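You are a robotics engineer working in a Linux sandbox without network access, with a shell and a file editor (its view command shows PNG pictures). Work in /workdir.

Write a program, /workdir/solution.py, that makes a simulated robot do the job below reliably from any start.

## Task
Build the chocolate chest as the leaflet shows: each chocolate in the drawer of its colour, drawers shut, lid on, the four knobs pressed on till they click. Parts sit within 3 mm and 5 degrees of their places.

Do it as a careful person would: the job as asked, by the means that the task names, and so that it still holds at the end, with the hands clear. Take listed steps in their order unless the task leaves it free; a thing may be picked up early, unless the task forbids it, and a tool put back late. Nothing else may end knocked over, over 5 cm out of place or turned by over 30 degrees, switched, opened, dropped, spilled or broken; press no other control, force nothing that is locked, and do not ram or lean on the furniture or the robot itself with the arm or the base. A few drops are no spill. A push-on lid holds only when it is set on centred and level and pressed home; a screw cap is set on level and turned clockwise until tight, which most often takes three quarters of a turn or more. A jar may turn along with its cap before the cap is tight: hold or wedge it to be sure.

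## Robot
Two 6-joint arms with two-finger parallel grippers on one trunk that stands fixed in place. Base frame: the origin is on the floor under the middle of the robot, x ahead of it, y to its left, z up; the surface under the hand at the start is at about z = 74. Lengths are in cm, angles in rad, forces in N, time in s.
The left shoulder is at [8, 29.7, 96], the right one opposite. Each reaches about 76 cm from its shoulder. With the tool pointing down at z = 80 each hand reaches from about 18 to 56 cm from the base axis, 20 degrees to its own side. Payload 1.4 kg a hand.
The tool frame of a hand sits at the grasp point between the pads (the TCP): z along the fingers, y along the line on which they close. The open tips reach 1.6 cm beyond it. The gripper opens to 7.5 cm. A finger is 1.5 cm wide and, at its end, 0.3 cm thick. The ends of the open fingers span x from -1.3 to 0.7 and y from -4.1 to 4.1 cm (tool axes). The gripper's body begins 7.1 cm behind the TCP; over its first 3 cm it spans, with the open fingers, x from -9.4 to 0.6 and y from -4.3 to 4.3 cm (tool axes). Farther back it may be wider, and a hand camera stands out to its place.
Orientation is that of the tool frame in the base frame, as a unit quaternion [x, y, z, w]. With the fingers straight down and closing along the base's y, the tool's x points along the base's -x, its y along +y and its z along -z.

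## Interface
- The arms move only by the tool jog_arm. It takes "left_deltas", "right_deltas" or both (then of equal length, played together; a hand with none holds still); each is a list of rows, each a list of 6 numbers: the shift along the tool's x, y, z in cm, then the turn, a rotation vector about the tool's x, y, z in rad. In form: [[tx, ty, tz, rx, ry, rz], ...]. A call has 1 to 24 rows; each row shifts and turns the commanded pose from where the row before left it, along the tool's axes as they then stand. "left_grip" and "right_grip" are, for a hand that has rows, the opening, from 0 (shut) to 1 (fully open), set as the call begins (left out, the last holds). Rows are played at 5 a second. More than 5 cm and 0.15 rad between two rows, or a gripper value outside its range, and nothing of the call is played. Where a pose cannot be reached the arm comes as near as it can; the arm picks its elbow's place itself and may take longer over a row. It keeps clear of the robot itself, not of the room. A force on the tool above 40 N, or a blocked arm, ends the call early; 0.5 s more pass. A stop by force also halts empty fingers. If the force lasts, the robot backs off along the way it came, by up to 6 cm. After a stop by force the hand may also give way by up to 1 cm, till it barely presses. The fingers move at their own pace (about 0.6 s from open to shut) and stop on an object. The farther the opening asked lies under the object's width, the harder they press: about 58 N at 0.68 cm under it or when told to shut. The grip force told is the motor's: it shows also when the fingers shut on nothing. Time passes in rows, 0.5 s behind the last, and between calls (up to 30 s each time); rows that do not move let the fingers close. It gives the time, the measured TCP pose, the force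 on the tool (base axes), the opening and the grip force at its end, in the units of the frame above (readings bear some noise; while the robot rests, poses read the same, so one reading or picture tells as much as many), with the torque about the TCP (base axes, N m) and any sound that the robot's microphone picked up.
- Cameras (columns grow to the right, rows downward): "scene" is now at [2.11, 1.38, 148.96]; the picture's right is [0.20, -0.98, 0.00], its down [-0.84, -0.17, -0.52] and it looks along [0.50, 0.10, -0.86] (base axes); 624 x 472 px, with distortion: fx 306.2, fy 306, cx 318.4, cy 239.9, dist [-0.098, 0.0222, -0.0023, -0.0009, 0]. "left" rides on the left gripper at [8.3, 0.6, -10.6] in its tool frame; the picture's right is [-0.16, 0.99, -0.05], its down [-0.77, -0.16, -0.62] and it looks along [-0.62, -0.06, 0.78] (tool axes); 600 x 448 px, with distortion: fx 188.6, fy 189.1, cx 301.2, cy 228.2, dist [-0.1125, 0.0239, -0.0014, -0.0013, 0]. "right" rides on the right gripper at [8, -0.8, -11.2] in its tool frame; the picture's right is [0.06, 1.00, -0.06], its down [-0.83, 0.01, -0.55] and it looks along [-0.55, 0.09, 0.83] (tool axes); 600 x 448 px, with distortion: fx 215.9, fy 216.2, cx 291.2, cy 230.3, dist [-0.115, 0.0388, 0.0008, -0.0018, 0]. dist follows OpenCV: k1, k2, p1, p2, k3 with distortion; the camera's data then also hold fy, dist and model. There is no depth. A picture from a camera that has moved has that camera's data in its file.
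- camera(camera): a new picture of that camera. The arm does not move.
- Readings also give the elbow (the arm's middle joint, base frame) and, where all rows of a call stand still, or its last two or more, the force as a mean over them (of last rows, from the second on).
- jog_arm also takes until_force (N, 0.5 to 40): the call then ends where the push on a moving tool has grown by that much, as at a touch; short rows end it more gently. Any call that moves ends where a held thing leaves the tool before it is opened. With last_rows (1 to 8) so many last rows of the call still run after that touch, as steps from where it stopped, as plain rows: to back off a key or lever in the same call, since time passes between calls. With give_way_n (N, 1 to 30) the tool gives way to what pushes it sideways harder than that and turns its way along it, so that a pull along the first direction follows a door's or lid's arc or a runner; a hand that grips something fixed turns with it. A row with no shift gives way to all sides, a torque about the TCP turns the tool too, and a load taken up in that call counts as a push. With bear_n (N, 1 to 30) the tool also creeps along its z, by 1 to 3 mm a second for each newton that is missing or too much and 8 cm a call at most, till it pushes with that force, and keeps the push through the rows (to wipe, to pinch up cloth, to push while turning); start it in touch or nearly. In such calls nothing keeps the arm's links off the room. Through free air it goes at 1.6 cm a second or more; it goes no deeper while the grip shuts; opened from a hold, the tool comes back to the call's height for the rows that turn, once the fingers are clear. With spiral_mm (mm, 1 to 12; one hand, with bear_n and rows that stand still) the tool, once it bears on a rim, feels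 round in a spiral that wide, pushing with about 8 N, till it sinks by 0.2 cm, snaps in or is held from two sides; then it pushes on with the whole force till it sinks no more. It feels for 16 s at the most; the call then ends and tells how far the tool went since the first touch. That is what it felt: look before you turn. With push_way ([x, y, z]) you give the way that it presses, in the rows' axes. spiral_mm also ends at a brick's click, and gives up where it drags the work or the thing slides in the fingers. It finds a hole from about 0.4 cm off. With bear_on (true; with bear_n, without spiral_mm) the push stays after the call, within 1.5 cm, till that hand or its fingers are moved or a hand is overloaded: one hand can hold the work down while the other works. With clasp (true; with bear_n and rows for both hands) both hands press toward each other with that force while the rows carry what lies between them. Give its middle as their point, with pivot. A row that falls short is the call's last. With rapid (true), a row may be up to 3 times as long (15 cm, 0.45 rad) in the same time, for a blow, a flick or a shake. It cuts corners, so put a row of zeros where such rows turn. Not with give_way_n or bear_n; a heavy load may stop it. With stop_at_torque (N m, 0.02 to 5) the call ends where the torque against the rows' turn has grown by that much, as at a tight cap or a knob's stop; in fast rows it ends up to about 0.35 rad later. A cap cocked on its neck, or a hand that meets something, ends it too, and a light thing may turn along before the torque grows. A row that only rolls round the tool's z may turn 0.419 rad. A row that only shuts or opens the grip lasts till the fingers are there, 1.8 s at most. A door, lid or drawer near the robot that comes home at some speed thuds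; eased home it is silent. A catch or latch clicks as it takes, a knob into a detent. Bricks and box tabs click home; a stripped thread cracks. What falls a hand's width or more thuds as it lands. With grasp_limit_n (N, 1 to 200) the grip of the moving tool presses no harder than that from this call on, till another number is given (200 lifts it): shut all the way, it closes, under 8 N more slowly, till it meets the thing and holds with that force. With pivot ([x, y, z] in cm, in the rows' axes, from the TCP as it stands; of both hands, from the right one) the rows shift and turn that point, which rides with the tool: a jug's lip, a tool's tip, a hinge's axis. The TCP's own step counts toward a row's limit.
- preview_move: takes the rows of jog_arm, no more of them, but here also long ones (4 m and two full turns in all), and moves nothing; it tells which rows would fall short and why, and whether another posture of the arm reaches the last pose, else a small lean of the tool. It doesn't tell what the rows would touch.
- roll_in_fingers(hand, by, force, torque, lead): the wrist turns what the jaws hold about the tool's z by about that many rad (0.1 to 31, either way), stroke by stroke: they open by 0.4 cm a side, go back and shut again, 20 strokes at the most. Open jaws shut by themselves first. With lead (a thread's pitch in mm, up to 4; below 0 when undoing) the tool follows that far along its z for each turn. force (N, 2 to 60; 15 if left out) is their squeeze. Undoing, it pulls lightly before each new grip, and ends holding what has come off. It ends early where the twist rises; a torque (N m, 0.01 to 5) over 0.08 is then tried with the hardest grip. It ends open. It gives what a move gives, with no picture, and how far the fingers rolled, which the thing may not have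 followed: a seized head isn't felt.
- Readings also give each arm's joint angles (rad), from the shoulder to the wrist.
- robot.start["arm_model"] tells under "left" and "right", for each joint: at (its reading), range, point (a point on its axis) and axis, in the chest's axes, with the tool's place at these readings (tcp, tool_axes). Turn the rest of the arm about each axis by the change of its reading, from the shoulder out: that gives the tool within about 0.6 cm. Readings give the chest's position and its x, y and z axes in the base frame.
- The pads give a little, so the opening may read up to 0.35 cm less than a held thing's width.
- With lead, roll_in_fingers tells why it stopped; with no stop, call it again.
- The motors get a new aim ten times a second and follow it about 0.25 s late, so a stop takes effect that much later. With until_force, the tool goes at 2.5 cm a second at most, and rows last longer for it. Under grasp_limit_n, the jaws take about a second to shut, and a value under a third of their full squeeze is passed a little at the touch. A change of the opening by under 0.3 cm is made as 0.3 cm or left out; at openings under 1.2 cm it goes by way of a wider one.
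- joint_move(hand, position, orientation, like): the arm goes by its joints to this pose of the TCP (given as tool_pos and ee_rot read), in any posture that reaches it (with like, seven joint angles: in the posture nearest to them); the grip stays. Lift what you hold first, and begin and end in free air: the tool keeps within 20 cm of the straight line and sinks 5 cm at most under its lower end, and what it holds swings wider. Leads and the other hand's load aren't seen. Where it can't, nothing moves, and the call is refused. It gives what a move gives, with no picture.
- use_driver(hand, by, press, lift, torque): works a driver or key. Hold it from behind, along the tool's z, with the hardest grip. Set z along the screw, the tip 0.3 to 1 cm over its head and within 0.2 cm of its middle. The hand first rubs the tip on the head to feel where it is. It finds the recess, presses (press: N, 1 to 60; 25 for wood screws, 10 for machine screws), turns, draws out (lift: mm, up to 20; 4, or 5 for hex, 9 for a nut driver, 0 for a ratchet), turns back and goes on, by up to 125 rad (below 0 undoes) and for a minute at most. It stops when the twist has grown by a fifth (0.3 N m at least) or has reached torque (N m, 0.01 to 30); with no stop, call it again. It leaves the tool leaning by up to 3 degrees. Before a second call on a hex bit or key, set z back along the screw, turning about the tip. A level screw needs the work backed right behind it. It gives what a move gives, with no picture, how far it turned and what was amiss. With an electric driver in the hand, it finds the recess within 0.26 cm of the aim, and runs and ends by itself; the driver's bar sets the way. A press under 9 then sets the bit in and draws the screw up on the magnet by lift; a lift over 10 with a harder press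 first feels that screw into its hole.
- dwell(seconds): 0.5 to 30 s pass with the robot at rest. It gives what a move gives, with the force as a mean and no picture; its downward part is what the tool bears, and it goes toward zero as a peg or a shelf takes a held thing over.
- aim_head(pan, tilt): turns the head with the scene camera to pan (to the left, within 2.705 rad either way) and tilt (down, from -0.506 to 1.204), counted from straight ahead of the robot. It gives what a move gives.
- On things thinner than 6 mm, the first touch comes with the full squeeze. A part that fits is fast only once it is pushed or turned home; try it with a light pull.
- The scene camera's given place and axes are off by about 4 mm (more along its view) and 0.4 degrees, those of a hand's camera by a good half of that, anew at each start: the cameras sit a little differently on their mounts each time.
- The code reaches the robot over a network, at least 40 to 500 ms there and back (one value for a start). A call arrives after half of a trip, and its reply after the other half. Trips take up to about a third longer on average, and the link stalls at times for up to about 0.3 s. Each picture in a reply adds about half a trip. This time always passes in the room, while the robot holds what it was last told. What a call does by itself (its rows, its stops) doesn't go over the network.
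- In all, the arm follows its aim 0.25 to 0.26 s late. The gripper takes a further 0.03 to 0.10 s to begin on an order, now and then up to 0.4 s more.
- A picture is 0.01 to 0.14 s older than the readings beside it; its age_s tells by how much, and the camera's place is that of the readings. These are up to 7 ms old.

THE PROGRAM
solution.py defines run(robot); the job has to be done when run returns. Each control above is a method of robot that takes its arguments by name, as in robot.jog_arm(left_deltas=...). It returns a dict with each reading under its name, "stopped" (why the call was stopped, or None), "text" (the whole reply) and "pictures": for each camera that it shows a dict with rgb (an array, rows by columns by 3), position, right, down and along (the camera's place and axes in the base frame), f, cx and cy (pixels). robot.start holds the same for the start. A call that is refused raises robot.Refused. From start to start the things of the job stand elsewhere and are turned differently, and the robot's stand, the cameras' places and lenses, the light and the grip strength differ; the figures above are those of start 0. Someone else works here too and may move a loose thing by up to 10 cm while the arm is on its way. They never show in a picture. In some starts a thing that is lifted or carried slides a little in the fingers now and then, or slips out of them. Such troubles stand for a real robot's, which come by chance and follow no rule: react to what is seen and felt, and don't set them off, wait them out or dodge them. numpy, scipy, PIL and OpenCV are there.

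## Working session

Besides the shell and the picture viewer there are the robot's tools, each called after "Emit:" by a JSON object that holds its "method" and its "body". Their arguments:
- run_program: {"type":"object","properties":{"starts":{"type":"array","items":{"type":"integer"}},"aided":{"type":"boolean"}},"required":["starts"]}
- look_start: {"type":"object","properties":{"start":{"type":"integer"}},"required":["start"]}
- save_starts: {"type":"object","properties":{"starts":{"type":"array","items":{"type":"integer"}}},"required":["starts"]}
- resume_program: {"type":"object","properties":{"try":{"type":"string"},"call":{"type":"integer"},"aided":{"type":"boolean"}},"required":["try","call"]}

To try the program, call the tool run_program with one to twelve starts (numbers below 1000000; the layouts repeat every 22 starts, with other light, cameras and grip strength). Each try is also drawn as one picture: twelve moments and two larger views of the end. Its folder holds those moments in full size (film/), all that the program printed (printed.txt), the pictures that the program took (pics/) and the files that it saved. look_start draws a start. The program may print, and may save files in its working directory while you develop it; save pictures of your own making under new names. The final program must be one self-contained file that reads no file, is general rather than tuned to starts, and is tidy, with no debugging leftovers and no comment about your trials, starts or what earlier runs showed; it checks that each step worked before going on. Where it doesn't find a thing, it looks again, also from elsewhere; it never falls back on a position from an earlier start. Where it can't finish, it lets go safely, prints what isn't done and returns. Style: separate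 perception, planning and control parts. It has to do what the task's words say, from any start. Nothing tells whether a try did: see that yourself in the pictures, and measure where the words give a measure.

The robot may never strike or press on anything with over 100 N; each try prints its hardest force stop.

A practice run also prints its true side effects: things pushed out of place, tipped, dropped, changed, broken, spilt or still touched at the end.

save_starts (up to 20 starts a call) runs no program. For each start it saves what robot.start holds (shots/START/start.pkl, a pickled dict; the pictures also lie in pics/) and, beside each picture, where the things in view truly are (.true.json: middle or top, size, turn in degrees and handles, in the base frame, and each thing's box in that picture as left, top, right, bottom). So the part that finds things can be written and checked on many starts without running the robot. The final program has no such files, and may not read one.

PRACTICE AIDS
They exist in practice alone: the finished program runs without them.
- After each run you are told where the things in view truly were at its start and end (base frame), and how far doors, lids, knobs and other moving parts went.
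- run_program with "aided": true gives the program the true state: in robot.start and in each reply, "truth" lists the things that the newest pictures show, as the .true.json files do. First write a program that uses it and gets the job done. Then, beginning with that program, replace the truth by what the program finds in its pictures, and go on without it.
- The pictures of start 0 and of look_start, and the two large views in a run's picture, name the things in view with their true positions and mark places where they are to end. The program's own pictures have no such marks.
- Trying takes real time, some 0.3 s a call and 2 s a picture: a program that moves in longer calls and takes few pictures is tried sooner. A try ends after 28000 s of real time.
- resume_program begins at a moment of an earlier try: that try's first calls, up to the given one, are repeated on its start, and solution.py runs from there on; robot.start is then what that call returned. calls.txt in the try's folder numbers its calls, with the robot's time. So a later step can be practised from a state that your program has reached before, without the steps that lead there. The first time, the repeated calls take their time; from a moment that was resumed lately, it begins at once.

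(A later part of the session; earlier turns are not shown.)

```bash
cd /workdir; wc -l src/*.py; cat src/i_ways.py
```

```text
   211 src/a_geometry.py
    98 src/b_solids.py
   130 src/c_models.py
   254 src/d_picture.py
   218 src/e_belief.py
   290 src/f_tracker.py
   336 src/g_search.py
   434 src/h_planning.py
   125 src/i_ways.py
   260 src/j_control.py
   388 src/k_skills.py
   176 src/l_fitting.py
   148 src/m_job.py
  3068 total


# =============================================================================
# Planning 3: the way of each part into its seat
# =============================================================================

def stage(y, z, tilt, tolerance, free=False):
    """A pose short of the seat, with the far edge `tilt` degrees down; `free` if nothing touches."""
    return SimpleNamespace(offset=pose((0, y, z), rot_x(-rad(tilt))), free=free,
                           tolerance=np.array(tolerance))


def way_in(points, stages, hands, spare, retreat=None, doubt=(0.04, 0, 0), push=None):
    """`points` on the part are steered through `stages`; new tries are off by multiples of `doubt`."""
    return SimpleNamespace(points=np.array(points, float), stages=stages, hands=hands, spare=spare,
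                           retreat=retreat, doubt=np.array(doubt), push=push)


def last_push(point, opening, lookout):
    """The fingertips push the part home at `point`; then the hand looks at it from `lookout`."""
    return SimpleNamespace(point=np.array(point), opening=opening, lookout=lookout)


def foot(x, y):
    return [(-x, y, 0), (x, y, 0), (-x, -y, 0), (x, -y, 0)]


def drawer_way(sticking_out):
    return way_in(foot(2.6, 3.3), [
        stage(-8.3, 1.0, 0, 1.0),
        stage(-7.3, 0.5, 0, [(0.045, 0.2, 0.15)] * 2 + [(0.08, 0.2, 0.2)] * 2, free=True),
        stage(-5.8, 0.45, 0, (0.15, 0.4, 0.3)),
        stage(-4.5, 0.3, 0, (0.2, 0.45, 0.3)),
        stage(-sticking_out, 0.05, 0, (0.2, 0.4, 0.3))], ("left",), 1.2,
        push=last_push(PEG[:3, 3], 2.8, pose((0, -3.5, 9.5), tool_axes(QUARTER, rad(15)))))


WAYS_IN = {
    "divider": way_in([(0, 3.2, 0), (0, 3.2, 3.4), (0, -3.2, 0)], [
        stage(-6.0, 5.5, 5, 1.0),
        stage(-0.3, 4.1, 5, [(0.03, 0.13, 0.15), (0.07, 0.2, 0.3), (0.1, 0.3, 0.3)], free=True),
        stage(-0.3, 2.9, 5, (0.15, 0.3, 0.4)),
        stage(0.2, 1.5, 1.5, (0.12, 0.35, 0.4)),
        stage(0.35, 0.05, 1.2, (0.15, 0.7, 0.28))], ("left",), 1.2,
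        push=last_push((0, -3.22, 1.6), 0.0, pose((-6, -4.5, 9), tool_axes(rad(62), rad(22))))),
    "lower drawer": drawer_way(2.6),
    "upper drawer": drawer_way(1.95),
    "shelf": way_in(foot(6.0, 3.2), [
        stage(-1.0, 7.0, 6, 1.0),
        stage(-0.35, 5.55, 6, [(0.04, 0.15, 0.15)] * 2 + [(0.06, 0.2, 0.2)] * 2, free=True),
        stage(-0.35, 4.4, 6, (0.15, 0.3, 0.3)),
        stage(0.15, 4.35, 4, (0.15, 0.3, 0.3)),
        stage(0.15, 3.2, 0, (0.2, 0.35, 0.45)),
        stage(0.0, -0.2, 0, (0.2, 0.3, 0.5))], ("left",), 1.5),
    "lid": way_in(foot(6.6, 3.8), [
        stage(0.4, 3.4, 7, 1.0),
        stage(0.4, 1.8, 7, [(0.05, 0.17, 0.17)] * 2 + [(0.07, 0.2, 0.2)] * 2, free=True),
        stage(0.4, 0.85, 7, (0.15, 0.3, 0.3)),
        stage(-0.2, 0.8, 6, (0.15, 0.3, 0.3)),
        stage(-0.15, -0.25, 0, (0.25, 0.35, 0.55))], HANDS, 2.0, Z),
    "chocolate": way_in([(0, 0, 0)], [
        stage(-0.2, 4.2, 0, 1.0),
        stage(-0.2, 3.4, 0, (0.12, 0.2, 0.4), free=True),
        stage(-0.2, 1.2, 0, (0.07, 0.1, 0.2), free=True),
        stage(-0.2, 0.45, 0, (0.15, 0.25, 0.35)),
        stage(0.08, 0.2, 0, (0.2, 0.5, 0.25))], HANDS, 0.45, Z, (0.04, 0.08, 0)),
    "knob": way_in([(0, 0, 0), (0, 0, 1.8)], [
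        stage(1.8, 2.2, 0, 1.0),
        stage(0, 0.85, 0, [(0.04, 0.15, 0.05), (0.08, 0.2, 0.09)], free=True),
        stage(0, -0.1, 0, (0.2, 0.4, 0.25))], ("left",), 1.5, None, (0.02, 0.06, 0)),
}


def seatings(kind):
    """The ways (turn, cost) in which a part may be held while it goes into its seat."""
    if kind == "chocolate":
        return [(pose(Z * 1.3 * rad(lean), rot_z(rad(yaw)) @ rot_x(side * rad(lean))), cost)
                for lean, cost in ((0, 0.0), (6, 0.3), (11, 0.55), (16, 2.5))
                for side in (1, -1)[:1 + bool(lean)] for yaw in range(0, 360, 15)]
    if kind == "knob":
        return [(pose(R=rot_z(QUARTER)), 0.0)]
    return [(np.eye(4), 0.0)] + [(HALF_TURN, 0.0)] * (kind != "drawer")


def plan_seating(belief, part, seat, way):
    """A function that gives the cost and the turn of the best seating for a hand and a grasp."""
    known = {}
    rooms = {hand: Room(belief, hand, {part: None}, False) for hand in way.hands}
    first, last = (seat @ belief.scaled(way.stages[k].offset) for k in (0, -1))

    def cost_of(hand, grasp, turn):
        before = posture(belief, hand, first @ turn @ tool_in_part(grasp, belief.scale))
        if before is None:
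            return None
        cost = grasp_cost(rooms[hand], grasp, last @ turn, 0.15, way.spare, way.retreat)
        return None if cost is None else cost + 2 * posture_cost(before)

    def best(hand, grasp):
        if hand not in way.hands or grasp.style in ("wall", "ends", "edges"):
            return None, None
        even = pose(R=rot_z(-grasp.heading * part.is_round))
        key = hand, *(even @ tool_in_part(grasp, 1)).round(3).ravel()
        if key not in known:
            choices = [(cost + toll + 0.8 * (1 + ((turn @ even)[:3, :3] @ grasp.axes)[0, 1]), turn)
                       for turn, toll in seatings(part.kind)
                       if (cost := cost_of(hand, grasp, turn @ even)) is not None]
            known[key] = min(choices, key=lambda choice: choice[0], default=(None, np.eye(4)))
        return known[key][0], known[key][1] @ even

    return best


def plan_backing(belief, carcass, drawer):
    """The right hand's pose on the chest, and its opening, with both fingertips behind a peg."""
    x, _, z = apply(drawer.local, PEG[:3, 3] * belief.scale)
    room, choices = Room(belief, "right"), []
    for (slant, opening), lean in itertools.product(((15, 4.5), (25, 3.6), (35, 2.8), (45, 2.2)),
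                                                    (-25, -15)):
        tips = pose((x, BACK_WALL * belief.scale, z), rot_y(rad(slant)) @ tool_axes(QUARTER, rad(lean)))
        tool = tips @ pose((-0.6, 0, -FINGER_TIP))
        q = posture(belief, "right", belief.pose(carcass) @ shifted(tool, 1.2 * Y))
        if q is not None:
            crowding = 0.5 - room.clearance(q, opening, limit=0.5)
            choices.append((posture_cost(q) + 0.04 * (slant + lean) + 6 * crowding, tool, opening))
    return min(choices, key=lambda choice: choice[0], default=(0, None, None))[1:]
```

```bash
cd /workdir; cat src/h_planning.py
```

```text
# =============================================================================
# Planning 1: room for the arms
# =============================================================================

MOUNTING_BOARD = (Shape([box("black", (-20, 16.8), (-52, 52), (70, 84.8))] + [
    box("black", (-2, 12), (y - 6, y + 6), (84, 101)) for y in (-30, 30)], 3.0), np.eye(4), 1)
PARKED = {hand: np.array([0.65 * side, -0.75, 0.15, -0.2, 0, 0]) for hand, side in zip(HANDS, (1, -1))}
FULLY_OPEN = 7.5


class Room:
    """What one arm has to keep clear of. `moved` gives other poses for parts, or None for gone."""

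    def __init__(self, belief, hand, moved=None, with_other_arm=True):
        self.belief, self.hand = belief, hand
        poses = {part: belief.pose(part) for part in belief.located()}
        for part, T in (moved or {}).items():
            for kin in belief.family(part):
                poses[kin] = None if T is None else T @ inv(belief.pose(part)) @ belief.pose(kin)
        self.bodies = [(part.shape, T, belief.scale) for part, T in poses.items() if T is not None]
        self.bodies += [MOUNTING_BOARD] + belief.robot_bodies(other(hand)) * with_other_arm
        self.middles = np.array([apply(T, shape.middle * k) for shape, T, k in self.bodies])
        self.radii = np.array([shape.radius * k for shape, _, k in self.bodies])
        self.bounds = np.array([[0, 0, 1, -belief.table], *belief.walls])

    def around(self, body, limit, table=True):
        shape, T, scale = body
        if table:
            planes = self.bounds @ T
            limit = min(limit, (shape.skin @ planes[:, :3].T * scale + planes[:, 3]).min())
        apart = norm(self.middles - apply(T, shape.middle * scale), axis=1) - self.radii
        for index in np.nonzero(apart < shape.radius * scale + limit)[0]:
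            limit = gap_between(body, self.bodies[index], limit)
        return limit

    def clearance(self, q, gap, load=(), limit=1.5):
        """Room round the arm at motor angles q; camera and links need more than the fingers."""
        bodies = self.belief.robot_bodies(self.hand, q, gap)
        carried = [((shape, bodies[0][1] @ local, self.belief.scale), 0) for shape, local in load]
        for body, extra in [*zip(bodies[:2] + bodies[-2:], (0, 0.2, 0, 0.5)), *carried]:
            limit = self.around(body, limit + extra) - extra
            if limit < 0:
                break
        return limit

    def raised(self, q, height):
        """A posture with the tool higher up, leaning ahead if the arm is too short otherwise."""
        T = forward(self.hand, q)
        for lean in (0, 0.15, 0.3, 0.5):
            R = rot_exp(-lean * rot_z(q[0])[:, 1]) @ T[:3, :3]
            higher = inverse(self.hand, pose(T[:3, 3] + Z * height, R), 0.02)
            if higher is not None and higher[2] > -1.1:
                return higher
        return q - np.eye(6)[1] * height / 40

    def route(self, start, goal, gap, load=()):
        """Postures to pass through, by straight moves of the joints."""
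        ends = [self.clearance(q, gap, load) for q in (start, goal)]
        tools = [forward(self.hand, q) for q in (start, goal)]
        best, best_excess = None, -np.inf
        for level in (None, 8, 12, 16, 21, 27):
            way = [start, goal]
            if level:
                way[1:1] = [self.raised(q, max(self.belief.table + level - T[2, 3], 0))
                            for q, T in zip(way, tools)]
            excess = np.inf
            for a, b in zip(way, way[1:]):
                for q in np.linspace(a, b, int(abs(b - a) @ JOINT_LEVERS / 2.5) + 2)[1:]:
                    place = forward(self.hand, q)[:3, 3]
                    needed = min(1.4, *(end - 0.15 + 0.12 * norm(place - T[:3, 3])
                                        for end, T in zip(ends, tools)))
                    excess = min(excess, self.clearance(q, gap, load) - needed)
                    if excess < best_excess:
                        break
            if excess >= 0:
                return way[1:]
            if excess > best_excess:
                best, best_excess = way[1:], excess
        return best


JOINT_LEVERS = np.array([45, 35, 30, 20, 15, 8])


def posture_cost(q):
    """Grows toward the joints' limits, a stretched elbow and a wrist bent far aside."""
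    return (max(0, 0.3 - joint_room(q)) * 6 + max(0, -0.3 - q[2]) ** 2 * 4
            + max(0, abs(q[4]) - 0.7) * 3 + 0.1 * abs(q[5]))


def posture(belief, hand, T, margin=0.05):
    q = belief.motors_for(hand, T, margin)
    return q if q is not None and q[2] > -1.2 + margin and abs(q[4]) < 1.3 else None


# =============================================================================
# Planning 2: grasps, and ways to get a part from one grasp to another
# =============================================================================

PAD_POINT = np.array([-0.1, PAD_MIDDLE, 0.85])


def pinches(style, points, closing, width, spare, pitches, cost=0.0, leans=(0,), short=0.0, press=None):
    """Grasps that close along `closing` on each point, from above or pitched about that axis.

    A lean tips the pads out of true as they close, for more reach; the part then follows them.
    The pads stay `short` of the point. Before they close they move on by `press`, into touch.
    """
    for point, side, pitch, lean in itertools.product(points, (1, -1), pitches, leans):
        heading = math.atan2(-side * closing[0], side * closing[1])
        axes = tool_axes(heading, rad(pitch), side * closing[2] * QUARTER)
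        yield SimpleNamespace(style=style, point=point - axes[:, 2] * short, width=width, spare=spare,
                              axes=axes, heading=heading, pitch=pitch, press=press,
                              lean=rot_exp(np.cross(Z, closing) * rad(lean)),
                              cost=cost + 0.25 * abs(lean) + 0.03 * lean ** 2)


_, PEG_GRASP = pinches("peg", [(0, -4.45, 1.45)], X, 0.4, 2.4, (42,), press=0.35 * Y)


@lru_cache(maxsize=None)
def upright_grasps(kind):
    slopes = (-25, 0, 15, 30, 42, 53)
    if kind == "carcass":
        sides = [(x, y, 7.9) for x in (-6.31, 6.31) for y in (-1.2, 1.0)]
        return [*pinches("wall", sides, X, 0.32, 2.5, slopes, 0.3),
                *pinches("wall", [(x, 3.66, 7.9) for x in (-3, 0, 3)], Y, 0.32, 2.5, slopes),
                *pinches("wall", [(x, 0, 8.95) for x in (-6.31, 6.31)], X, 0.32, 2.0, slopes, 2.3),
                *pinches("wall", [(x, 3.66, 8.95) for x in (-2, 2)], Y, 0.32, 2.0, slopes, 2.0)]
    if kind == "divider":
        return [*pinches("faces", [(0, y, 2.7) for y in (-2.3, -1.2, 0, 1.2, 2.3)], X, 0.28, 2.0,
                         (20, 30, 42), leans=(0, -4, 4, -8, 8, -11, 11, -14, 14))]
    if kind == "drawer":
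        return [*pinches("sides", [(0, y, 1.7) for y in (-2.8, 0, 2.5)], X, 5.33, 2.0, slopes + (36,)),
                *pinches("wall", [(x, 0, 2.3) for x in (-2.56, 2.56)], X, 0.2, 2.0, slopes, 0.7),
                *pinches("wall", [(0, 3.28, 2.3)], Y, 0.2, 2.0, slopes, 0.7),
                *pinches("wall", [(0, -3.22, 3.0)], Y, 0.32, 1.6, slopes, 2.0)]
    if kind == "shelf":
        return [*pinches("middle", [(0, y, 2.4) for y in (-1.2, 0, 1.2)], X, 0.72, 2.5, slopes),
                *pinches("wall", [(x, 0, 2.4) for x in (-5.97, 5.97)], X, 0.2, 2.0, slopes, 1.0),
                *pinches("ends", [(0, 0, 2.4)], Y, 6.42, 2.0, slopes, 1.5)]
    point, width, spare, slopes = {"lid": (2.15 * Z, 3.6, 3.4, (0, 15, 30, 42)),
                                   "chocolate": (1.55 * Z, 2.72, 1.8, (0, 10, 20, 30, 42)),
                                   "knob": (1.65 * Z, 1.7, 1.8, (-40, 0, 20, 35, 45))}[kind]
    return [grasp for closing in [rot_z(k * math.pi / 12) @ X for k in range(12)] for grasp in (
        *pinches("round", [point], closing, width, spare, slopes),
        *pinches("round", [point], closing, width, spare, (48, 52, 54.5), short=0.2))]


@lru_cache(maxsize=None)
def turning_grasps(kind):
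    """Grasps from all round, for parts that have fallen over."""
    around = [quarter + pitch for quarter in range(-180, 180, 90) for pitch in (0, 20, 40, 50, 70)]
    if kind == "carcass":
        sides = [(x, y, 8.0) for x in (-6.31, 6.31) for y in (-2.2, 0.5)]
        return [*pinches("wall", sides, X, 0.32, 2.5, around, 0.5),
                *pinches("wall", [(x, 3.66, 8.2) for x in (-2, 2)], Y, 0.32, 2.5, around, 0.5)]
    if kind == "drawer":
        return [*pinches("sides", [(0, y, 1.65) for y in (-2.0, 2.0)], X, 5.33, 2.0, around, 0.5),
                *pinches("sides", [(x, 2.0, 1.65) for x in (-2.45, 2.45)], Z, 3.29, 2.5, around, 1.0)]
    if kind == "shelf":
        return [*pinches("middle", [(0, y, 2.2) for y in (-2.0, 2.0)], X, 0.72, 2.5, around, 0.5),
                *pinches("ends", [(x, 0, 1.0) for x in (-5.9, 0, 5.9)], Y, 6.42, 2.0, around, 1.5)]
    if kind == "divider":
        return [grasp for side in (1, -1)
                for grasp in pinches("edges", [(side * 0.95, y, 1.72) for y in (-2, 0, 2)], Z, 3.44,
                                     1.6, around, 1.0, press=-0.55 * side * X)
                if grasp.axes[0, 2] * side < -0.6]
    if kind == "lid":
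        return []
    points, width, length = {"chocolate": ([Z], 2.72, 2.27),
                             "knob": ([1.25 * Z, 0.95 * Z], 1.7, 1.84)}[kind]
    return [grasp for short in (0.15, 0.5) for grasp in (
        *pinches("round", points, X, width, 2.2, around, 0.3 + short, short=short),
        *pinches("ends", [Z * length / 2], Z, length, 2.2, around, 2.0 + short, short=short))]


def lies_upright(belief, part):
    return tilt_of(belief.pose(part)) < 0.15


def lies_flat(belief, part):
    return part.kind == "divider" and abs(belief.pose(part)[2, 0]) > 0.95


def tool_in_part(grasp, scale):
    axes = grasp.lean @ grasp.axes
    return pose(grasp.point * scale - axes @ PAD_POINT, axes)


def settled(grasp):
    return SimpleNamespace(**{**vars(grasp), "lean": np.eye(3), "cost": 0.0})


def opening_for(grasp, scale, spare=None):
    return min(grasp.width * scale + (spare or grasp.spare), FULLY_OPEN)


def backed_off(T, distance, way=None):
    return shifted(T, unit(Z - T[:3, 2] if way is None else way) * distance)


def grasp_cost(room, grasp, T, margin, spare=None, way=None):
    """How awkward a grasp is with the part at T; None if it cannot be made.

    The jaws stand `spare` wider than the part, and the hand comes and goes along `way`.
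    """
    belief = room.belief
    tool = T @ tool_in_part(grasp, belief.scale)
    if tool[2, 2] > -0.45:
        return None
    at, before = (posture(belief, room.hand, U, margin) for U in (tool, backed_off(tool, 3, way)))
    if at is None or before is None:
        return None
    opening = opening_for(grasp, belief.scale, spare)
    if room.clearance(at, opening, limit=0.3) < 0.05:
        return None
    aside = room.around(belief.robot_bodies(room.hand, at, opening)[0], 0.6, table=False)
    above = room.clearance(before, opening, limit=0.6)
    if above < 0.1:
        return None
    return (grasp.cost + max(posture_cost(at), posture_cost(before)) + 3 * (0.6 - min(aside, above))
            + 8 * max(0, abs(tool[2, 1]) - 0.25) + 20 * max(0, tool[2, 2] + 0.7))


def free_spots(belief, part, table, keep_out):
    """Places on the table with room for the part, spread apart, the roomiest first."""
    spots = np.mgrid[24:53:2, -30:50:2].reshape(2, -1).T.astype(float)
    crowd = np.vstack([footprint(belief, p) for p in belief.located() if p.root() is not part]
                      + [keep_out])
    size = norm((part.shape.high - part.shape.low)[:2]) * belief.scale / 2
    room = np.minimum(norm(spots[:, None] - crowd, axis=2).min(axis=1),
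                      [inside(table, spot) - 3 for spot in spots]) - size
    merit = np.minimum(room, 6) - 0.08 * norm(spots - (36, 12), axis=1)
    chosen = []
    for index in np.argsort(-merit):
        if room[index] > 1.2 and all(norm(spots[index] - spot) > 8 for spot, _ in chosen):
            chosen.append((spots[index], 0.3 * max(0, 5 - room[index])))
    return chosen[:7]


def stations_for(belief, part, table, keep_out):
    """Poses (and their costs) in which the part can be let go on the table."""
    spots, turns = free_spots(belief, part, table, keep_out), [UPRIGHT]
    if not lies_upright(belief, part):
        spots = spots[:3]
        turns = [UPRIGHT, rot_x(rad(14)), rot_x(rad(-14))] * (part.kind != "divider")
        turns += [rot_x(rad(a)) for a in (90, 108, -108)] if part.is_round else TIPPED[part.kind]
    return [(pose((*spot, belief.table), rot_z(yaw)) @ resting(part.shape, R, belief.scale),
             cost + 0.5 * (R is not UPRIGHT))
            for R in turns for spot, cost in spots for yaw in np.arange(12) * math.pi / 6]


def plan_transfer(belief, part, hands, end_cost, stations, avoid=()):
    """The cheapest way to a grasp that `end_cost(hand, grasp)` accepts.

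    The part may be set down at `stations` (pose, cost) on the way. Gives the first leg as
    (hand, grasp, station pose or None if that grasp is the last), or None.
    """
    grasps = upright_grasps(part.kind) + turning_grasps(part.kind) * (not lies_upright(belief, part))
    options = list(itertools.product(hands, grasps))
    tools = np.array([tool_in_part(grasp, belief.scale) for _, grasp in options])
    places = [(belief.pose(part), 0.0)] + list(stations)
    ending = np.array([np.inf if (c := end_cost(hand, settled(grasp))) is None else c
                       for hand, grasp in options])
    costs = np.full((len(places), len(options)), np.inf)
    checked, rooms = set(), {}

    def estimate(place):
        for k, ((hand, grasp), tool) in enumerate(zip(options, places[place][0] @ tools)):
            if tool[2, 2] < -0.45 and (q := posture(belief, hand, tool)) is not None:
                costs[place, k] = grasp.cost + posture_cost(q)

    def check(place, k):
        hand, grasp = options[k]
        if (place, hand) not in rooms:
            rooms[place, hand] = Room(belief, hand, {part: places[place][0]}, part.parent in HANDS)
        cost = grasp_cost(rooms[place, hand], grasp, places[place][0], 0.14 if place else 0.05)
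        failures = sum(h == hand and g is grasp for h, g in avoid)
        costs[place, k] = np.inf if cost is None else cost + 1.5 * failures
        checked.add((place, k))

    def cheapest():
        tolls = np.array([np.inf] + [4 + toll for _, toll in stations])[:, None]
        held, history = [costs[0]], []
        for _ in range(3):
            down = held[-1] + costs + tolls
            up = down.min(axis=1, keepdims=True) + costs
            history.append((down.argmin(axis=1), up.argmin(axis=0)))
            held.append(up.min(axis=0))
        total = np.array(held) + ending
        stops, k = np.unravel_index(total.argmin(), total.shape)
        steps = []
        for brought_by, taken_at in history[:stops][::-1]:
            place = taken_at[k]
            steps[:0] = [(place, brought_by[place]), (place, k)]
            k = brought_by[place]
        return total.min(), [(0, k)] + steps

    for batch in ([0], range(1, len(places))):
        for place in batch:
            estimate(place)
        total, steps = cheapest()
        while total < np.inf and not checked.issuperset(steps):
            for step in set(steps) - checked:
                check(*step)
            total, steps = cheapest()
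        if total < 4 + ending.min():
            break
    if total == np.inf:
        return None
    return *options[steps[0][1]], places[steps[1][0]][0] if len(steps) > 1 else None


def plan_pick(belief, part, *arguments):
    """Like plan_transfer; a round part on its head has no front, so it is tried in several turns."""
    for _ in range(6 if part.is_round and tilt_of(belief.pose(part)) > 3 else 0):
        if leg := plan_transfer(belief, part, *arguments):
            return leg
        part.local = part.local @ pose(R=rot_z(rad(75)))
    return plan_transfer(belief, part, *arguments)


STROKE_ANGLES = [*itertools.product((-90, -45, 0, 45, 90), (0, 20, 40), (0,)),
                 *itertools.product((-20, 0, 20), (60,), (-90, 90))]


def plan_stroke(belief, part, length=6):
    """How shut fingertips can draw a part into the open: the hand, and its first and last pose.

    They bear on a plate that lies flat, and push any other part from behind.
    """
    T, scale, choices = belief.pose(part), belief.scale, []
    skin, middle = apply(T, part.shape.skin * scale), apply(T, part.shape.middle * scale)
    rooms = {hand: Room(belief, hand, {part: None}, False) for hand in HANDS}
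    for hand, way in itertools.product(HANDS, [rot_z(k * math.pi / 8) @ X for k in range(16)]):
        shifts = np.linspace(0 * way, length * way, 4)
        gaps = [rooms[hand].around((part.shape, shifted(T, s), scale), 4, table=False) for s in shifts]
        touch = middle + (0.55 * Z if lies_flat(belief, part)
                          else way * (((skin - middle) @ way).min() - 1.2))
        for turn, pitch, roll in np.radians(STROKE_ANGLES):
            azimuth = math.atan2(*(middle - ARM_BASE[hand])[1::-1])
            R = tool_axes(azimuth + turn, pitch) @ rot_z(roll)
            tools = [pose(touch + shift - R[:, 2] * FINGER_TIP, R) for shift in shifts]
            postures = [posture(belief, hand, tool) for tool in tools]
            if min(gaps) > min(gaps[0], 0.2) - 0.2 and all(q is not None for q in postures):
                cost = 0.3 * norm(tools[-1][:2, 3] - (38, 10)) - gaps[-1] + posture_cost(postures[0])
                choices.append((cost, hand, tools, postures))
    for _, hand, tools, postures in sorted(choices, key=lambda choice: choice[0]):
        if (all(rooms[hand].clearance(q, 0) > 0.1 for q in postures)
                and Room(belief, hand, None, False).clearance(postures[0], 0) > -0.1):
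            return hand, tools[0], tools[-1]
    return None


def plan_tipping(belief, hand, drawer, spots):
    """Postures that turn a held drawer over above one of some spots, as low as the hand allows."""
    room, load = Room(belief, hand, {drawer: None}, False), [(drawer.shape, drawer.local)]
    middle, choices = apply(drawer.local, drawer.shape.middle), []

    def lowest(spot, angles):
        pitch, side, roll = np.radians(angles)
        R = rot_y(-pitch) @ rot_x(side) @ rot_z(roll) @ TOOL_DOWN
        span = spot - ARM_BASE[hand][:2]
        aside = (R @ (middle - WRIST_IN_TOOL))[1] / norm(span)
        R = rot_z(math.atan2(span[1], span[0]) - math.asin(np.clip(aside, -1, 1))) @ R
        for height in np.arange(5, 13, 0.7):
            q = inverse(hand, pose(np.append(spot, belief.table + height) - R @ middle, R), 0.02)
            if q is not None and room.clearance(q, belief.arms[hand].gap, load) > 0.9:
                return height + 20 * (R @ drawer.local[:3, 2])[2], q
        return np.inf, None

    for spot, pitch, side in itertools.product(spots, (-20, 0, 20), (-1, 1)):
        angles = pitch, 85 * side, -(90 + pitch) * side
        costs, way = zip(*(lowest(spot, step) for step in np.linspace((40, 0, 0), angles, 9)))
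        if max(costs) < np.inf:
            choices.append((costs[-1], list(way)))
    return min(choices, key=lambda choice: choice[0], default=(0, None))[1]


def plan_view(belief, hand, target, distance, unlike=(), room_needed=3.0, along=None):
    """A posture from which the hand's camera sees a point, if wanted roughly along a line."""
    room, mount = Room(belief, hand), belief.mounts[hand]
    azimuth = math.atan2(*(target - ARM_BASE[hand])[1::-1])
    choices = []
    for turn, pitch, slant in itertools.product(range(-100, 101, 25), (-20, 0, 20, 40, 55), (8, 22)):
        R = tool_axes(azimuth + rad(turn), rad(pitch))
        sight = R @ rot_y(-rad(slant)) @ Z
        q = posture(belief, hand, pose(target - sight * distance - R @ mount[:3, 3], R), 0.1)
        if q is not None and sight[2] < -0.45:
            sameness = sum(math.exp(-norm(q[3:] - seen[3:]) ** 2 / 0.6) for seen in unlike)
            askew = 0 if along is None else 1 - abs(sight @ along)
            choices.append((posture_cost(q) + 0.2 * norm(q - belief.arms[hand].q) + 3 * sameness
                            + 5 * askew, q, sight))
    for _, q, sight in sorted(choices, key=lambda choice: choice[0]):
        line = target - np.outer(np.arange(4, distance - 4, 0.25), sight)
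        hidden = any((moved_planes(s.planes, T, k) @ np.c_[line, np.ones(len(line))].T).max(axis=1).min() < 0
                     for s, T, k in room.bodies if norm(apply(T, s.middle * k) - target) > 2)
        if not hidden and room.clearance(q, FULLY_OPEN, limit=room_needed + 0.1) > room_needed:
            return q
    return None


def work_zone(home, scale):
    """Points that cover the ground needed under and in front of the chest."""
    spots = np.mgrid[-8.25:8.3:1.5, -13:5.1:1, 0:1].reshape(3, -1).T
    return apply(home, spots * scale)[:, :2]


def footprint(belief, part):
    return apply(belief.pose(part), part.shape.skin[::7] * belief.scale)[:, :2]


def in_the_way(belief, carcass, home, margin=2.0):
    zone = work_zone(home, belief.scale)
    return [part for part in belief.located() if part is not carcass and part.parent is None
            and norm(footprint(belief, part)[:, None] - zone, axis=2).min() < margin]


def plan_home(belief, carcass, table):
    """Where to build: within reach of both hands, the open front toward the left shoulder."""
    choices = []
    for reach, bearing in itertools.product((45, 46.5, 48), np.radians(range(-48, -22, 3))):
        spot = ARM_BASE["left"] * (1, 1, 0) + rot_z(bearing)[:, 0] * reach + Z * belief.table
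        home = pose(spot, rot_z(bearing - QUARTER))
        camera_x = apply(home, (3.1, -25, 0))[0]
        cost = (sum(9 if part.kind == "stand" else 1 for part in in_the_way(belief, carcass, home))
                + 0.1 * abs(reach - 45) + 0.3 * max(0, norm((spot - ARM_BASE["right"])[:2]) - 46)
                + 2 * max(0, 20.5 - camera_x)
                + max(0, 3 - min(inside(table, corner) for corner in apply(home, carcass.shape.boxes[0]))))
        choices.append((cost, home))
    return min(choices, key=lambda choice: choice[0])[1]
```

```bash
cd /workdir; cat src/k_skills.py
```

```text
# =============================================================================
# Skills 1: looking and searching
# =============================================================================

OVERVIEW = dict(pan=0.25, tilt=0.95)
SEARCH_GRID = ((55, 10), (55, 35), (35, 42), (28, 15), (35, -18), (55, -18))


class Observer:
    def __init__(self, robot):
        self.link, self.belief = Link(robot), Belief(robot.start)
        self.lenses = {hand: Lens(robot.start["pictures"][hand]) for hand in HANDS}
        self.arms = {hand: Arm(self.link, self.belief, hand) for hand in HANDS}
        add = self.belief.add_part
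        self.carcass, self.lid, self.shelf = add("carcass"), add("lid"), add("shelf")
        self.drawers = {flavour: add("drawer", flavour) for flavour in FLAVOURS}
        self.stand, self.divider = add("stand"), add("divider")
        self.chocolates = {flavour: add("chocolate", flavour) for flavour in FLAVOURS}
        self.knobs = [add("knob") for _ in BAYS]
        self.belief.put(self.divider, self.stand, pose(Z * STAND_FLOOR), np.zeros(6))
        self.table = None

    def park(self, hands=HANDS):
        for hand in hands:
            if abs(self.arms[hand].q - PARKED[hand]).max() > 0.1:
                self.arms[hand].travel(PARKED[hand])

    def use(self, hand):
        self.park([other(hand)])
        return self.arms[hand]

    def view(self, camera):
        shot = self.link.call("camera", camera=camera)["pictures"][camera]
        if camera not in self.lenses:
            self.lenses[camera] = Lens(shot)
        return View(self.belief, camera, self.lenses[camera], shot)

    def look(self, arm, *focus):
        view = self.view(arm.hand)
        track(view, focus)
        return view

    def look_at(self, point, distance, *focus, hand=None, **wishes):
        """Look at a point with the given or else the nearer hand; with the other if need be."""
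        first = hand or min(HANDS, key=lambda name: norm(point - ARM_BASE[name]))
        for name in (first, other(first)):
            arm = self.use(name)
            q = plan_view(self.belief, name, point, distance, room_needed=1.5, **wishes)
            if q is not None and not arm.holding() and arm.travel(q, FULLY_OPEN):
                break
        return self.look(arm, *focus)

    def inspect(self, part, **wishes):
        middle = apply(self.belief.pose(part), part.shape.middle)
        return self.look_at(middle, 19 + part.shape.radius, part, part.root(), **wishes)

    def survey(self):
        """Look over the whole table from the head: what has moved, and what is missing?"""
        belief = self.belief
        self.park()
        belief.loosen("scene", HEAD_DOUBT * 0.3)
        view = self.view("scene")
        if self.table is None:
            self.table = table_outline(view)
            belief.walls.append(side_wall(self.table))
        loose = [part for part in belief.located() if part.parent is None]
        track(view, loose)
        covers = [belief.pose(part) for part in belief.parts
                  if part.tumbled and not part.located and not part.is_round]
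        for part in loose:
            if (view.denies(part) and view.fits[part].shown > 0.8 and view.fits[part].fill < 0.55
                    and all(norm((T - belief.pose(part))[:2, 3]) > 12 for T in covers)):
                part.located = False
        for part in belief.parts:
            if not part.located and not part.tumbled:
                find(view, part, self.table)
        return view

    def calibrate(self, arm):
        """Look at the large parts from unlike postures, which shows the arm's own errors."""
        belief, seen = self.belief, []
        ahead = np.array([42, ARM_BASE[arm.hand][1] / 2])
        targets = sorted((part for part in belief.located() if part.shape.radius > 4),
                         key=lambda part: norm(belief.pose(part)[:2, 3] - ahead) - 4 * part.shape.radius)
        for distance, room_needed in ((30, 7), (26, 5), (22, 3.5), (20, 3), (20, 3)):
            for part in targets:
                middle = apply(belief.pose(part), Z * part.shape.high[2] * 0.8)
                q = plan_view(belief, arm.hand, middle, distance, seen, room_needed)
                if q is not None:
                    seen.append(q)
                    arm.travel(q, FULLY_OPEN)
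                    view = self.view(arm.hand)
                    track_fingers(view)
                    track(view)
                    break

    def is_in_haunt(self, part):
        """Look whether a lost part is in the seat that it came from or was going to."""
        haunt, part.haunt = part.haunt, None
        if haunt is None or not haunt[0].root().located:
            return False
        self.belief.put(part, *haunt, ANY_WAY * 0.1)
        view = self.inspect(part, along=Z if part.kind == "chocolate" else None)
        if view.confirms(part) or track_part(view, part, 2.0 if part.kind == "drawer" else 0.7):
            part.tumbled = part.kind == "chocolate" and spot_in_drawer(view, part, part.parent) is None
        if part.tumbled:
            self.belief.lose(part)
        return part.located

    def likely_spots(self, part, view):
        """Where to look closely for a part that the head's view has not made out."""
        belief, last = self.belief, self.belief.pose(part)[:2, 3]
        patches = sightings(view, part, joined(belief.pieces(part)), view.bodies().values(), self.table)
        spots = [spot for pixel in patches if (spot := on_level(view, pixel, 1.0))[0] < 78]
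        if part.is_round and self.lid.parent is None:
            spots += [apply(belief.pose(drawer), 2 * Z) for drawer in self.drawers.values()]
        spots = sorted(spots, key=lambda spot: norm(spot[:2] - last))[:5]
        return spots + [np.append(spot, belief.table + 1) for spot in (*[last] * part.tumbled, *SEARCH_GRID)]

    def locate(self, part):
        """Look for a part till it is found: from the head, then closely from two sides."""
        part = part.root()
        if part.located or self.is_in_haunt(part):
            return
        view = self.survey()
        if part.located:
            return
        for spot in self.likely_spots(part, view):
            part.tumbled = True
            view = self.look_at(spot, 23 + part.shape.radius, along=Z)
            if find_in_drawers(view, part):
                return
            if make_out(view, part, self.table, spot):
                view = self.inspect(part, hand=view.name, unlike=[self.arms[view.name].q])
                if make_out(view, part, self.table) or not view.denies(part):
                    return
                part.located = False
        raise Trouble(f"the {part.name} is not to be seen")


# =============================================================================
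# Skills 2: picking up, setting down and changing the grasp
# =============================================================================

FULL_SQUEEZE = 200
SQUEEZE = {"chocolate": 1.5, "knob": FULL_SQUEEZE, "sides": 6.0, "faces": 6.0, "ends": 1.0, "edges": 6.0}
FINGER_END = np.array([-0.1, PAD_MIDDLE, FINGER_TIP - 0.25])
HANDOVER = pose((37, 16, 21), rot_z(rad(65)))


class Worker(Observer):
    def __init__(self, robot):
        super().__init__(robot)
        self.home, self.failed_grasps = None, []

    def go(self, arm, tool, opening=None):
        q = posture(self.belief, arm.hand, tool, 0.0)
        if q is None or not arm.travel(q, opening):
            raise Trouble(f"the {arm.hand} hand does not get to its place")

    def is_still_there(self, arm, part):
        """Look at a part that is about to be grasped."""
        sought = self.stand if part.parent is self.stand else part
        view = self.look(arm, sought, sought.root())
        if sought.parent is None and (view.confirms(sought) or view.denies(sought)):
            if sought.tumbled or view.fits[sought].merit < 1.35:
                make_out(view, sought, self.table)
        if view.denies(sought) and sought.parent not in HANDS:
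            if view.fits[sought].support < 0.3 or view.fits[sought].fill < 0.7:
                self.belief.lose(sought)
        return sought.located

    def approach(self, arm, part, grasp):
        """Bring the open jaws round a part; False if it lies otherwise than planned for."""
        belief, planned = self.belief, self.belief.pose(part)

        def target():
            return belief.pose(part) @ tool_in_part(grasp, belief.scale)

        for distance in (7, 2.5):
            q = posture(belief, arm.hand, backed_off(target(), distance), 0.01)
            if q is not None:
                arm.travel(q, opening_for(grasp, belief.scale))
                if not self.is_still_there(arm, part):
                    self.failed_grasps.append((arm.hand, grasp))
                    raise Trouble(f"the {part.name} is not where it was")
                if (np.array(separation(planned, belief.pose(part))) > (1.5, 0.25)).any():
                    return False
        if separation(arm.tool, target())[0] > 5 or not any(
                arm.trim(target(), tool_gauge(target(), tolerance)) for tolerance in (0.15, 0.35)):
            self.failed_grasps.append((arm.hand, grasp))
            arm.withdraw()
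            raise Trouble(f"the hand does not get to the {part.name}")
        if grasp.press is not None:
            arm.glide([shifted(target(), belief.pose(part)[:3, :3] @ grasp.press)], step=0.2)
        return True

    def pick(self, arm, part, grasp):
        """Shut the jaws that stand round a part, and lift it."""
        belief, giver = self.belief, self.arms.get(part.parent)
        width, seated = grasp.width * belief.scale, isinstance(part.parent, Part)
        up = belief.pose(part)[:3, :3] @ grasp.lean[:, 2] if seated else Z
        arm.shut(SQUEEZE.get(part.kind, SQUEEZE.get(grasp.style, FULL_SQUEEZE)),
                 width - 0.2 if grasp.style == "edges" else 0)
        if abs(arm.gap + 0.08 - width) > (1.2 if part is self.lid else 0.4):
            self.failed_grasps.append((arm.hand, grasp))
            arm.open(opening_for(grasp, belief.scale))
            arm.withdraw()
            raise Trouble(f"the fingers have missed the {part.name}")
        part.haunt = (part.parent, part.local) if seated else None
        self.take_hold(arm, part, grasp)
        if giver:
            giver.open(FULLY_OPEN)
            giver.withdraw(-giver.tool[:3, 2])
        if grasp.style == "peg":
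            arm.glide([shifted(arm.tool, belief.pose(part)[:3, :3] @ (0, -8, 0.6))], step=0.5)
        arm.lift(up)
        self.check_hold(arm, part, self.look(arm, part))

    def take_hold(self, arm, part, grasp):
        """The pads centre the part and lay its faces flat against them."""
        belief = self.belief
        belief.attach(part, arm.hand)
        belief.loosen(part, (0.06, 0.3, 0.06, 0.08, 0.02, 0.08))
        R = part.local[:3, :3]
        lever, closing = R @ grasp.point * belief.scale, R @ grasp.axes[:, 1]
        J = np.array([[*Y, *np.cross(lever, Y)], [0, 0, 0, *X], [0, 0, 0, *Z]])
        error = np.r_[PAD_MIDDLE - part.local[1, 3] - lever[1], np.cross(closing, Y)[::2]]
        flat = 0.025 if grasp.style in ("round", "ends", "edges") else 0.005
        information = np.diag(np.array([0.04, flat, flat]) ** -2)
        belief.update(belief.columns(part, J), information, information @ error)
        arm.grasp = settled(grasp)

    def check_hold(self, arm, part, view):
        """A thin wall hardly shows in the opening, so there the picture has the say."""
        width = arm.grasp.width * self.belief.scale
        felt = arm.gap > min(0.45 * width, 1.0)
        if not felt and not (width < 0.25 and not view.denies(part)):
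            self.belief.lose(part)
            raise Trouble(f"the {part.name} is not in the hand")
        if view.denies(part) and view.fits[part].fill < 0.85 and not track_part(view, part, 1.5):
            raise Trouble(f"the {part.name} has shifted in the hand")
        if part.kind == "drawer" and part.local[1, :3] @ arm.grasp.axes[:, 1] < 0:
            raise Trouble(f"the {part.name} is the wrong way round")
        tips = apply(inv(part.local), FINGER_END) / self.belief.scale
        if norm(tips - np.clip(tips, part.shape.low, part.shape.high)) > 0.35 + 0.5 * part.is_round:
            raise Trouble(f"the {part.name} is sliding out of the hand")

    def let_go(self, arm, part, parent, local, spare=None, way=None):
        self.belief.put(part, parent, local, (ON_TABLE if parent is None else ANY_WAY) * 0.12)
        part.tumbled = False
        arm.open(max(arm.gap, 0) + (spare or arm.grasp.spare))
        arm.withdraw(way)

    def set_down(self, arm, part, T):
        belief = self.belief
        for height in (2.0, 1.2, 0.6):
            q = posture(belief, arm.hand, shifted(T, Z * height) @ inv(part.local), 0.01)
            if q is not None and arm.travel(q):
                break
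        else:
            raise Trouble(f"the {part.name} does not get to its place")
        view = self.look(arm, part)
        if view.denies(part):
            track_part(view, part, 1.5)
        above = shifted(T, Z * 0.4) @ inv(part.local)
        arm.trim(above, gauge(above, apply(T, part.shape.boxes[0]), np.eye(3), (0.3, 0.3, 0.12)))
        arm.glide([shifted(above, -Z * 0.5)], step=0.3)
        rest, may_roll = come_to_rest(belief, part, belief.pose(part)), part.is_round and part.tumbled
        self.let_go(arm, part, None, shifted(rest, -Z * belief.table))
        part.tumbled, part.glimpses = not lies_upright(belief, part), [[Guess(1.7, 0, rest, False)]]
        if may_roll or self.look(arm, part).denies(part):
            belief.lose(part)
            self.locate(part)

    def stations(self, part):
        zone = work_zone(self.home, self.belief.scale)
        return stations_for(self.belief, part, self.table, zone[:0] if part is self.carcass else zone)

    def put_aside(self, arm):
        """Set a held part down: right below if there is room, else in a free place."""
        belief, part = self.belief, arm.holding()
        room, tool = Room(belief, arm.hand, {part: None}, False), inv(part.local)
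        self.use(arm.hand)
        places = [come_to_rest(belief, part, belief.pose(part))] + [T for T, _ in self.stations(part)]
        lost = [belief.pose(gone) for gone in belief.parts if not gone.located]
        places.sort(key=lambda T: any(norm((T - last)[:2, 3]) < 11 for last in lost))
        for fall, T in itertools.product((0, 0.6, 1.2, 2.5), places):
            q = posture(belief, arm.hand, shifted(T, Z * (fall + 0.6)) @ tool, 0.03)
            if q is not None and room.clearance(q, arm.gap + 2, [(part.shape, part.local)]) > 0.4:
                return self.set_down(arm, part, shifted(T, Z * fall))
        raise Trouble(f"there is no place for the {part.name}")

    def empty(self, drawer):
        """The fingers do not get round what lies loose in a drawer, so it is tipped out."""
        belief = self.belief
        if drawer.parent is self.carcass:
            arm = self.use("left")
            if not self.approach(arm, drawer, PEG_GRASP):
                return
            self.pick(arm, drawer, PEG_GRASP)
        else:
            arm = self.fetch(drawer, lambda _, g: 0 if (g.style, g.pitch) == ("sides", 42) else None)
        spots = free_spots(belief, drawer, self.table, work_zone(self.home, belief.scale))
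        way = plan_tipping(belief, arm.hand, drawer, [spot for spot, _ in spots[:4]])
        if way is None or not (arm.travel(way[0]) and arm.sweep(way[1:])):
            raise Trouble(f"the {drawer.name} cannot be tipped")
        shaken = way[-1] + np.eye(6)[0] * 0.06 * -np.sign(way[-1][4])
        arm.send((arm.steps(way[-1], shaken, 4.5) + arm.steps(shaken, way[-1], 4.5)) * 6)
        for part in belief.family(drawer)[1:]:
            belief.lose(part)
        arm.sweep([q - np.eye(6)[1] * 0.06 for q in way[::-1]])
        self.put_aside(arm)

    def draw_out(self, part):
        """A part that cannot be grasped is looked at anew; if that has been done, it is shifted."""
        stroke = part.tumbled and plan_stroke(self.belief, part)
        if stroke:
            hand, first, last = stroke
            arm, press = self.use(hand), -0.8 * Z * (part is self.divider)
            self.go(arm, shifted(first, Z), 0)
            self.look(arm, part)
            arm.glide([shifted(first, press), shifted(last, press)])
            arm.withdraw(Z)
        self.belief.lose(part)

    def hold_out(self, plate):
        """A plate that lies flat is taken by its edges and held upright for the other hand."""
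        belief = self.belief

        def end_cost(hand, grasp):
            square, sticks_out = abs(grasp.axes[0, 2]) > 0.99, grasp.point[1] * grasp.axes[1, 0] < -1
            return 0 if hand == "right" and square and sticks_out else None

        arm = self.fetch(plate, end_cost)
        plate.local = max(half_turns(belief, plate, plate.local), key=lambda T: T[2, 0] + T[0, 1])
        self.go(arm, shifted(HANDOVER, Z * belief.table) @ inv(plate.local))
        self.check_hold(arm, plate, self.look(arm, plate))

    def fetch(self, part, end_cost):
        """Get a part into a hand with a grasp that `end_cost` accepts; gives the arm."""
        belief = self.belief
        for _ in range(9):
            self.locate(part)
            if part.tumbled and part.parent in self.drawers.values():
                self.empty(part.parent)
                raise Trouble(f"the {part.name} had fallen into a drawer")
            holder = self.arms.get(part.parent)
            if holder and end_cost(holder.hand, holder.grasp) is not None:
                return self.use(holder.hand)
            if holder and part is not self.divider:
                self.put_aside(holder)
                continue
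            if part.kind == "drawer" and part.facing < FACING_SURE and lies_upright(belief, part):
                self.inspect(part, along=belief.pose(part)[:3, 1])
            stands = part is not self.divider or not lies_upright(belief, part)
            hands = [hand for hand in HANDS if not self.arms[hand].holding()]
            leg = plan_pick(belief, part, hands, end_cost, self.stations(part) if stands else [],
                            self.failed_grasps)
            if leg is None:
                if part.parent is None:
                    self.draw_out(part)
                raise Trouble(f"there is no way to grasp the {part.name}")
            hand, grasp, station = leg
            arm = self.arms[hand] if holder else self.use(hand)
            if self.approach(arm, part, grasp):
                self.pick(arm, part, grasp)
                if station is not None:
                    self.set_down(self.use(hand), part, station)
        raise Trouble(f"the {part.name} does not come to hand")

    def move(self, part, places):
        """Move a part over the table to the first of some places (pose, cost) that it can go to."""
        @lru_cache(maxsize=None)
        def room(hand, index):
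            return Room(self.belief, hand, {part: places[index][0]}, False)

        def best_place(hand, grasp):
            for index, (T, toll) in enumerate(places):
                cost = grasp_cost(room(hand, index), grasp, T, 0.05 if part.parent == hand else 0.12)
                if cost is not None:
                    return cost + toll, T
            return None, None

        arm = self.fetch(part, lambda hand, grasp: best_place(hand, grasp)[0])
        self.set_down(arm, part, best_place(arm.hand, arm.grasp)[1])
```

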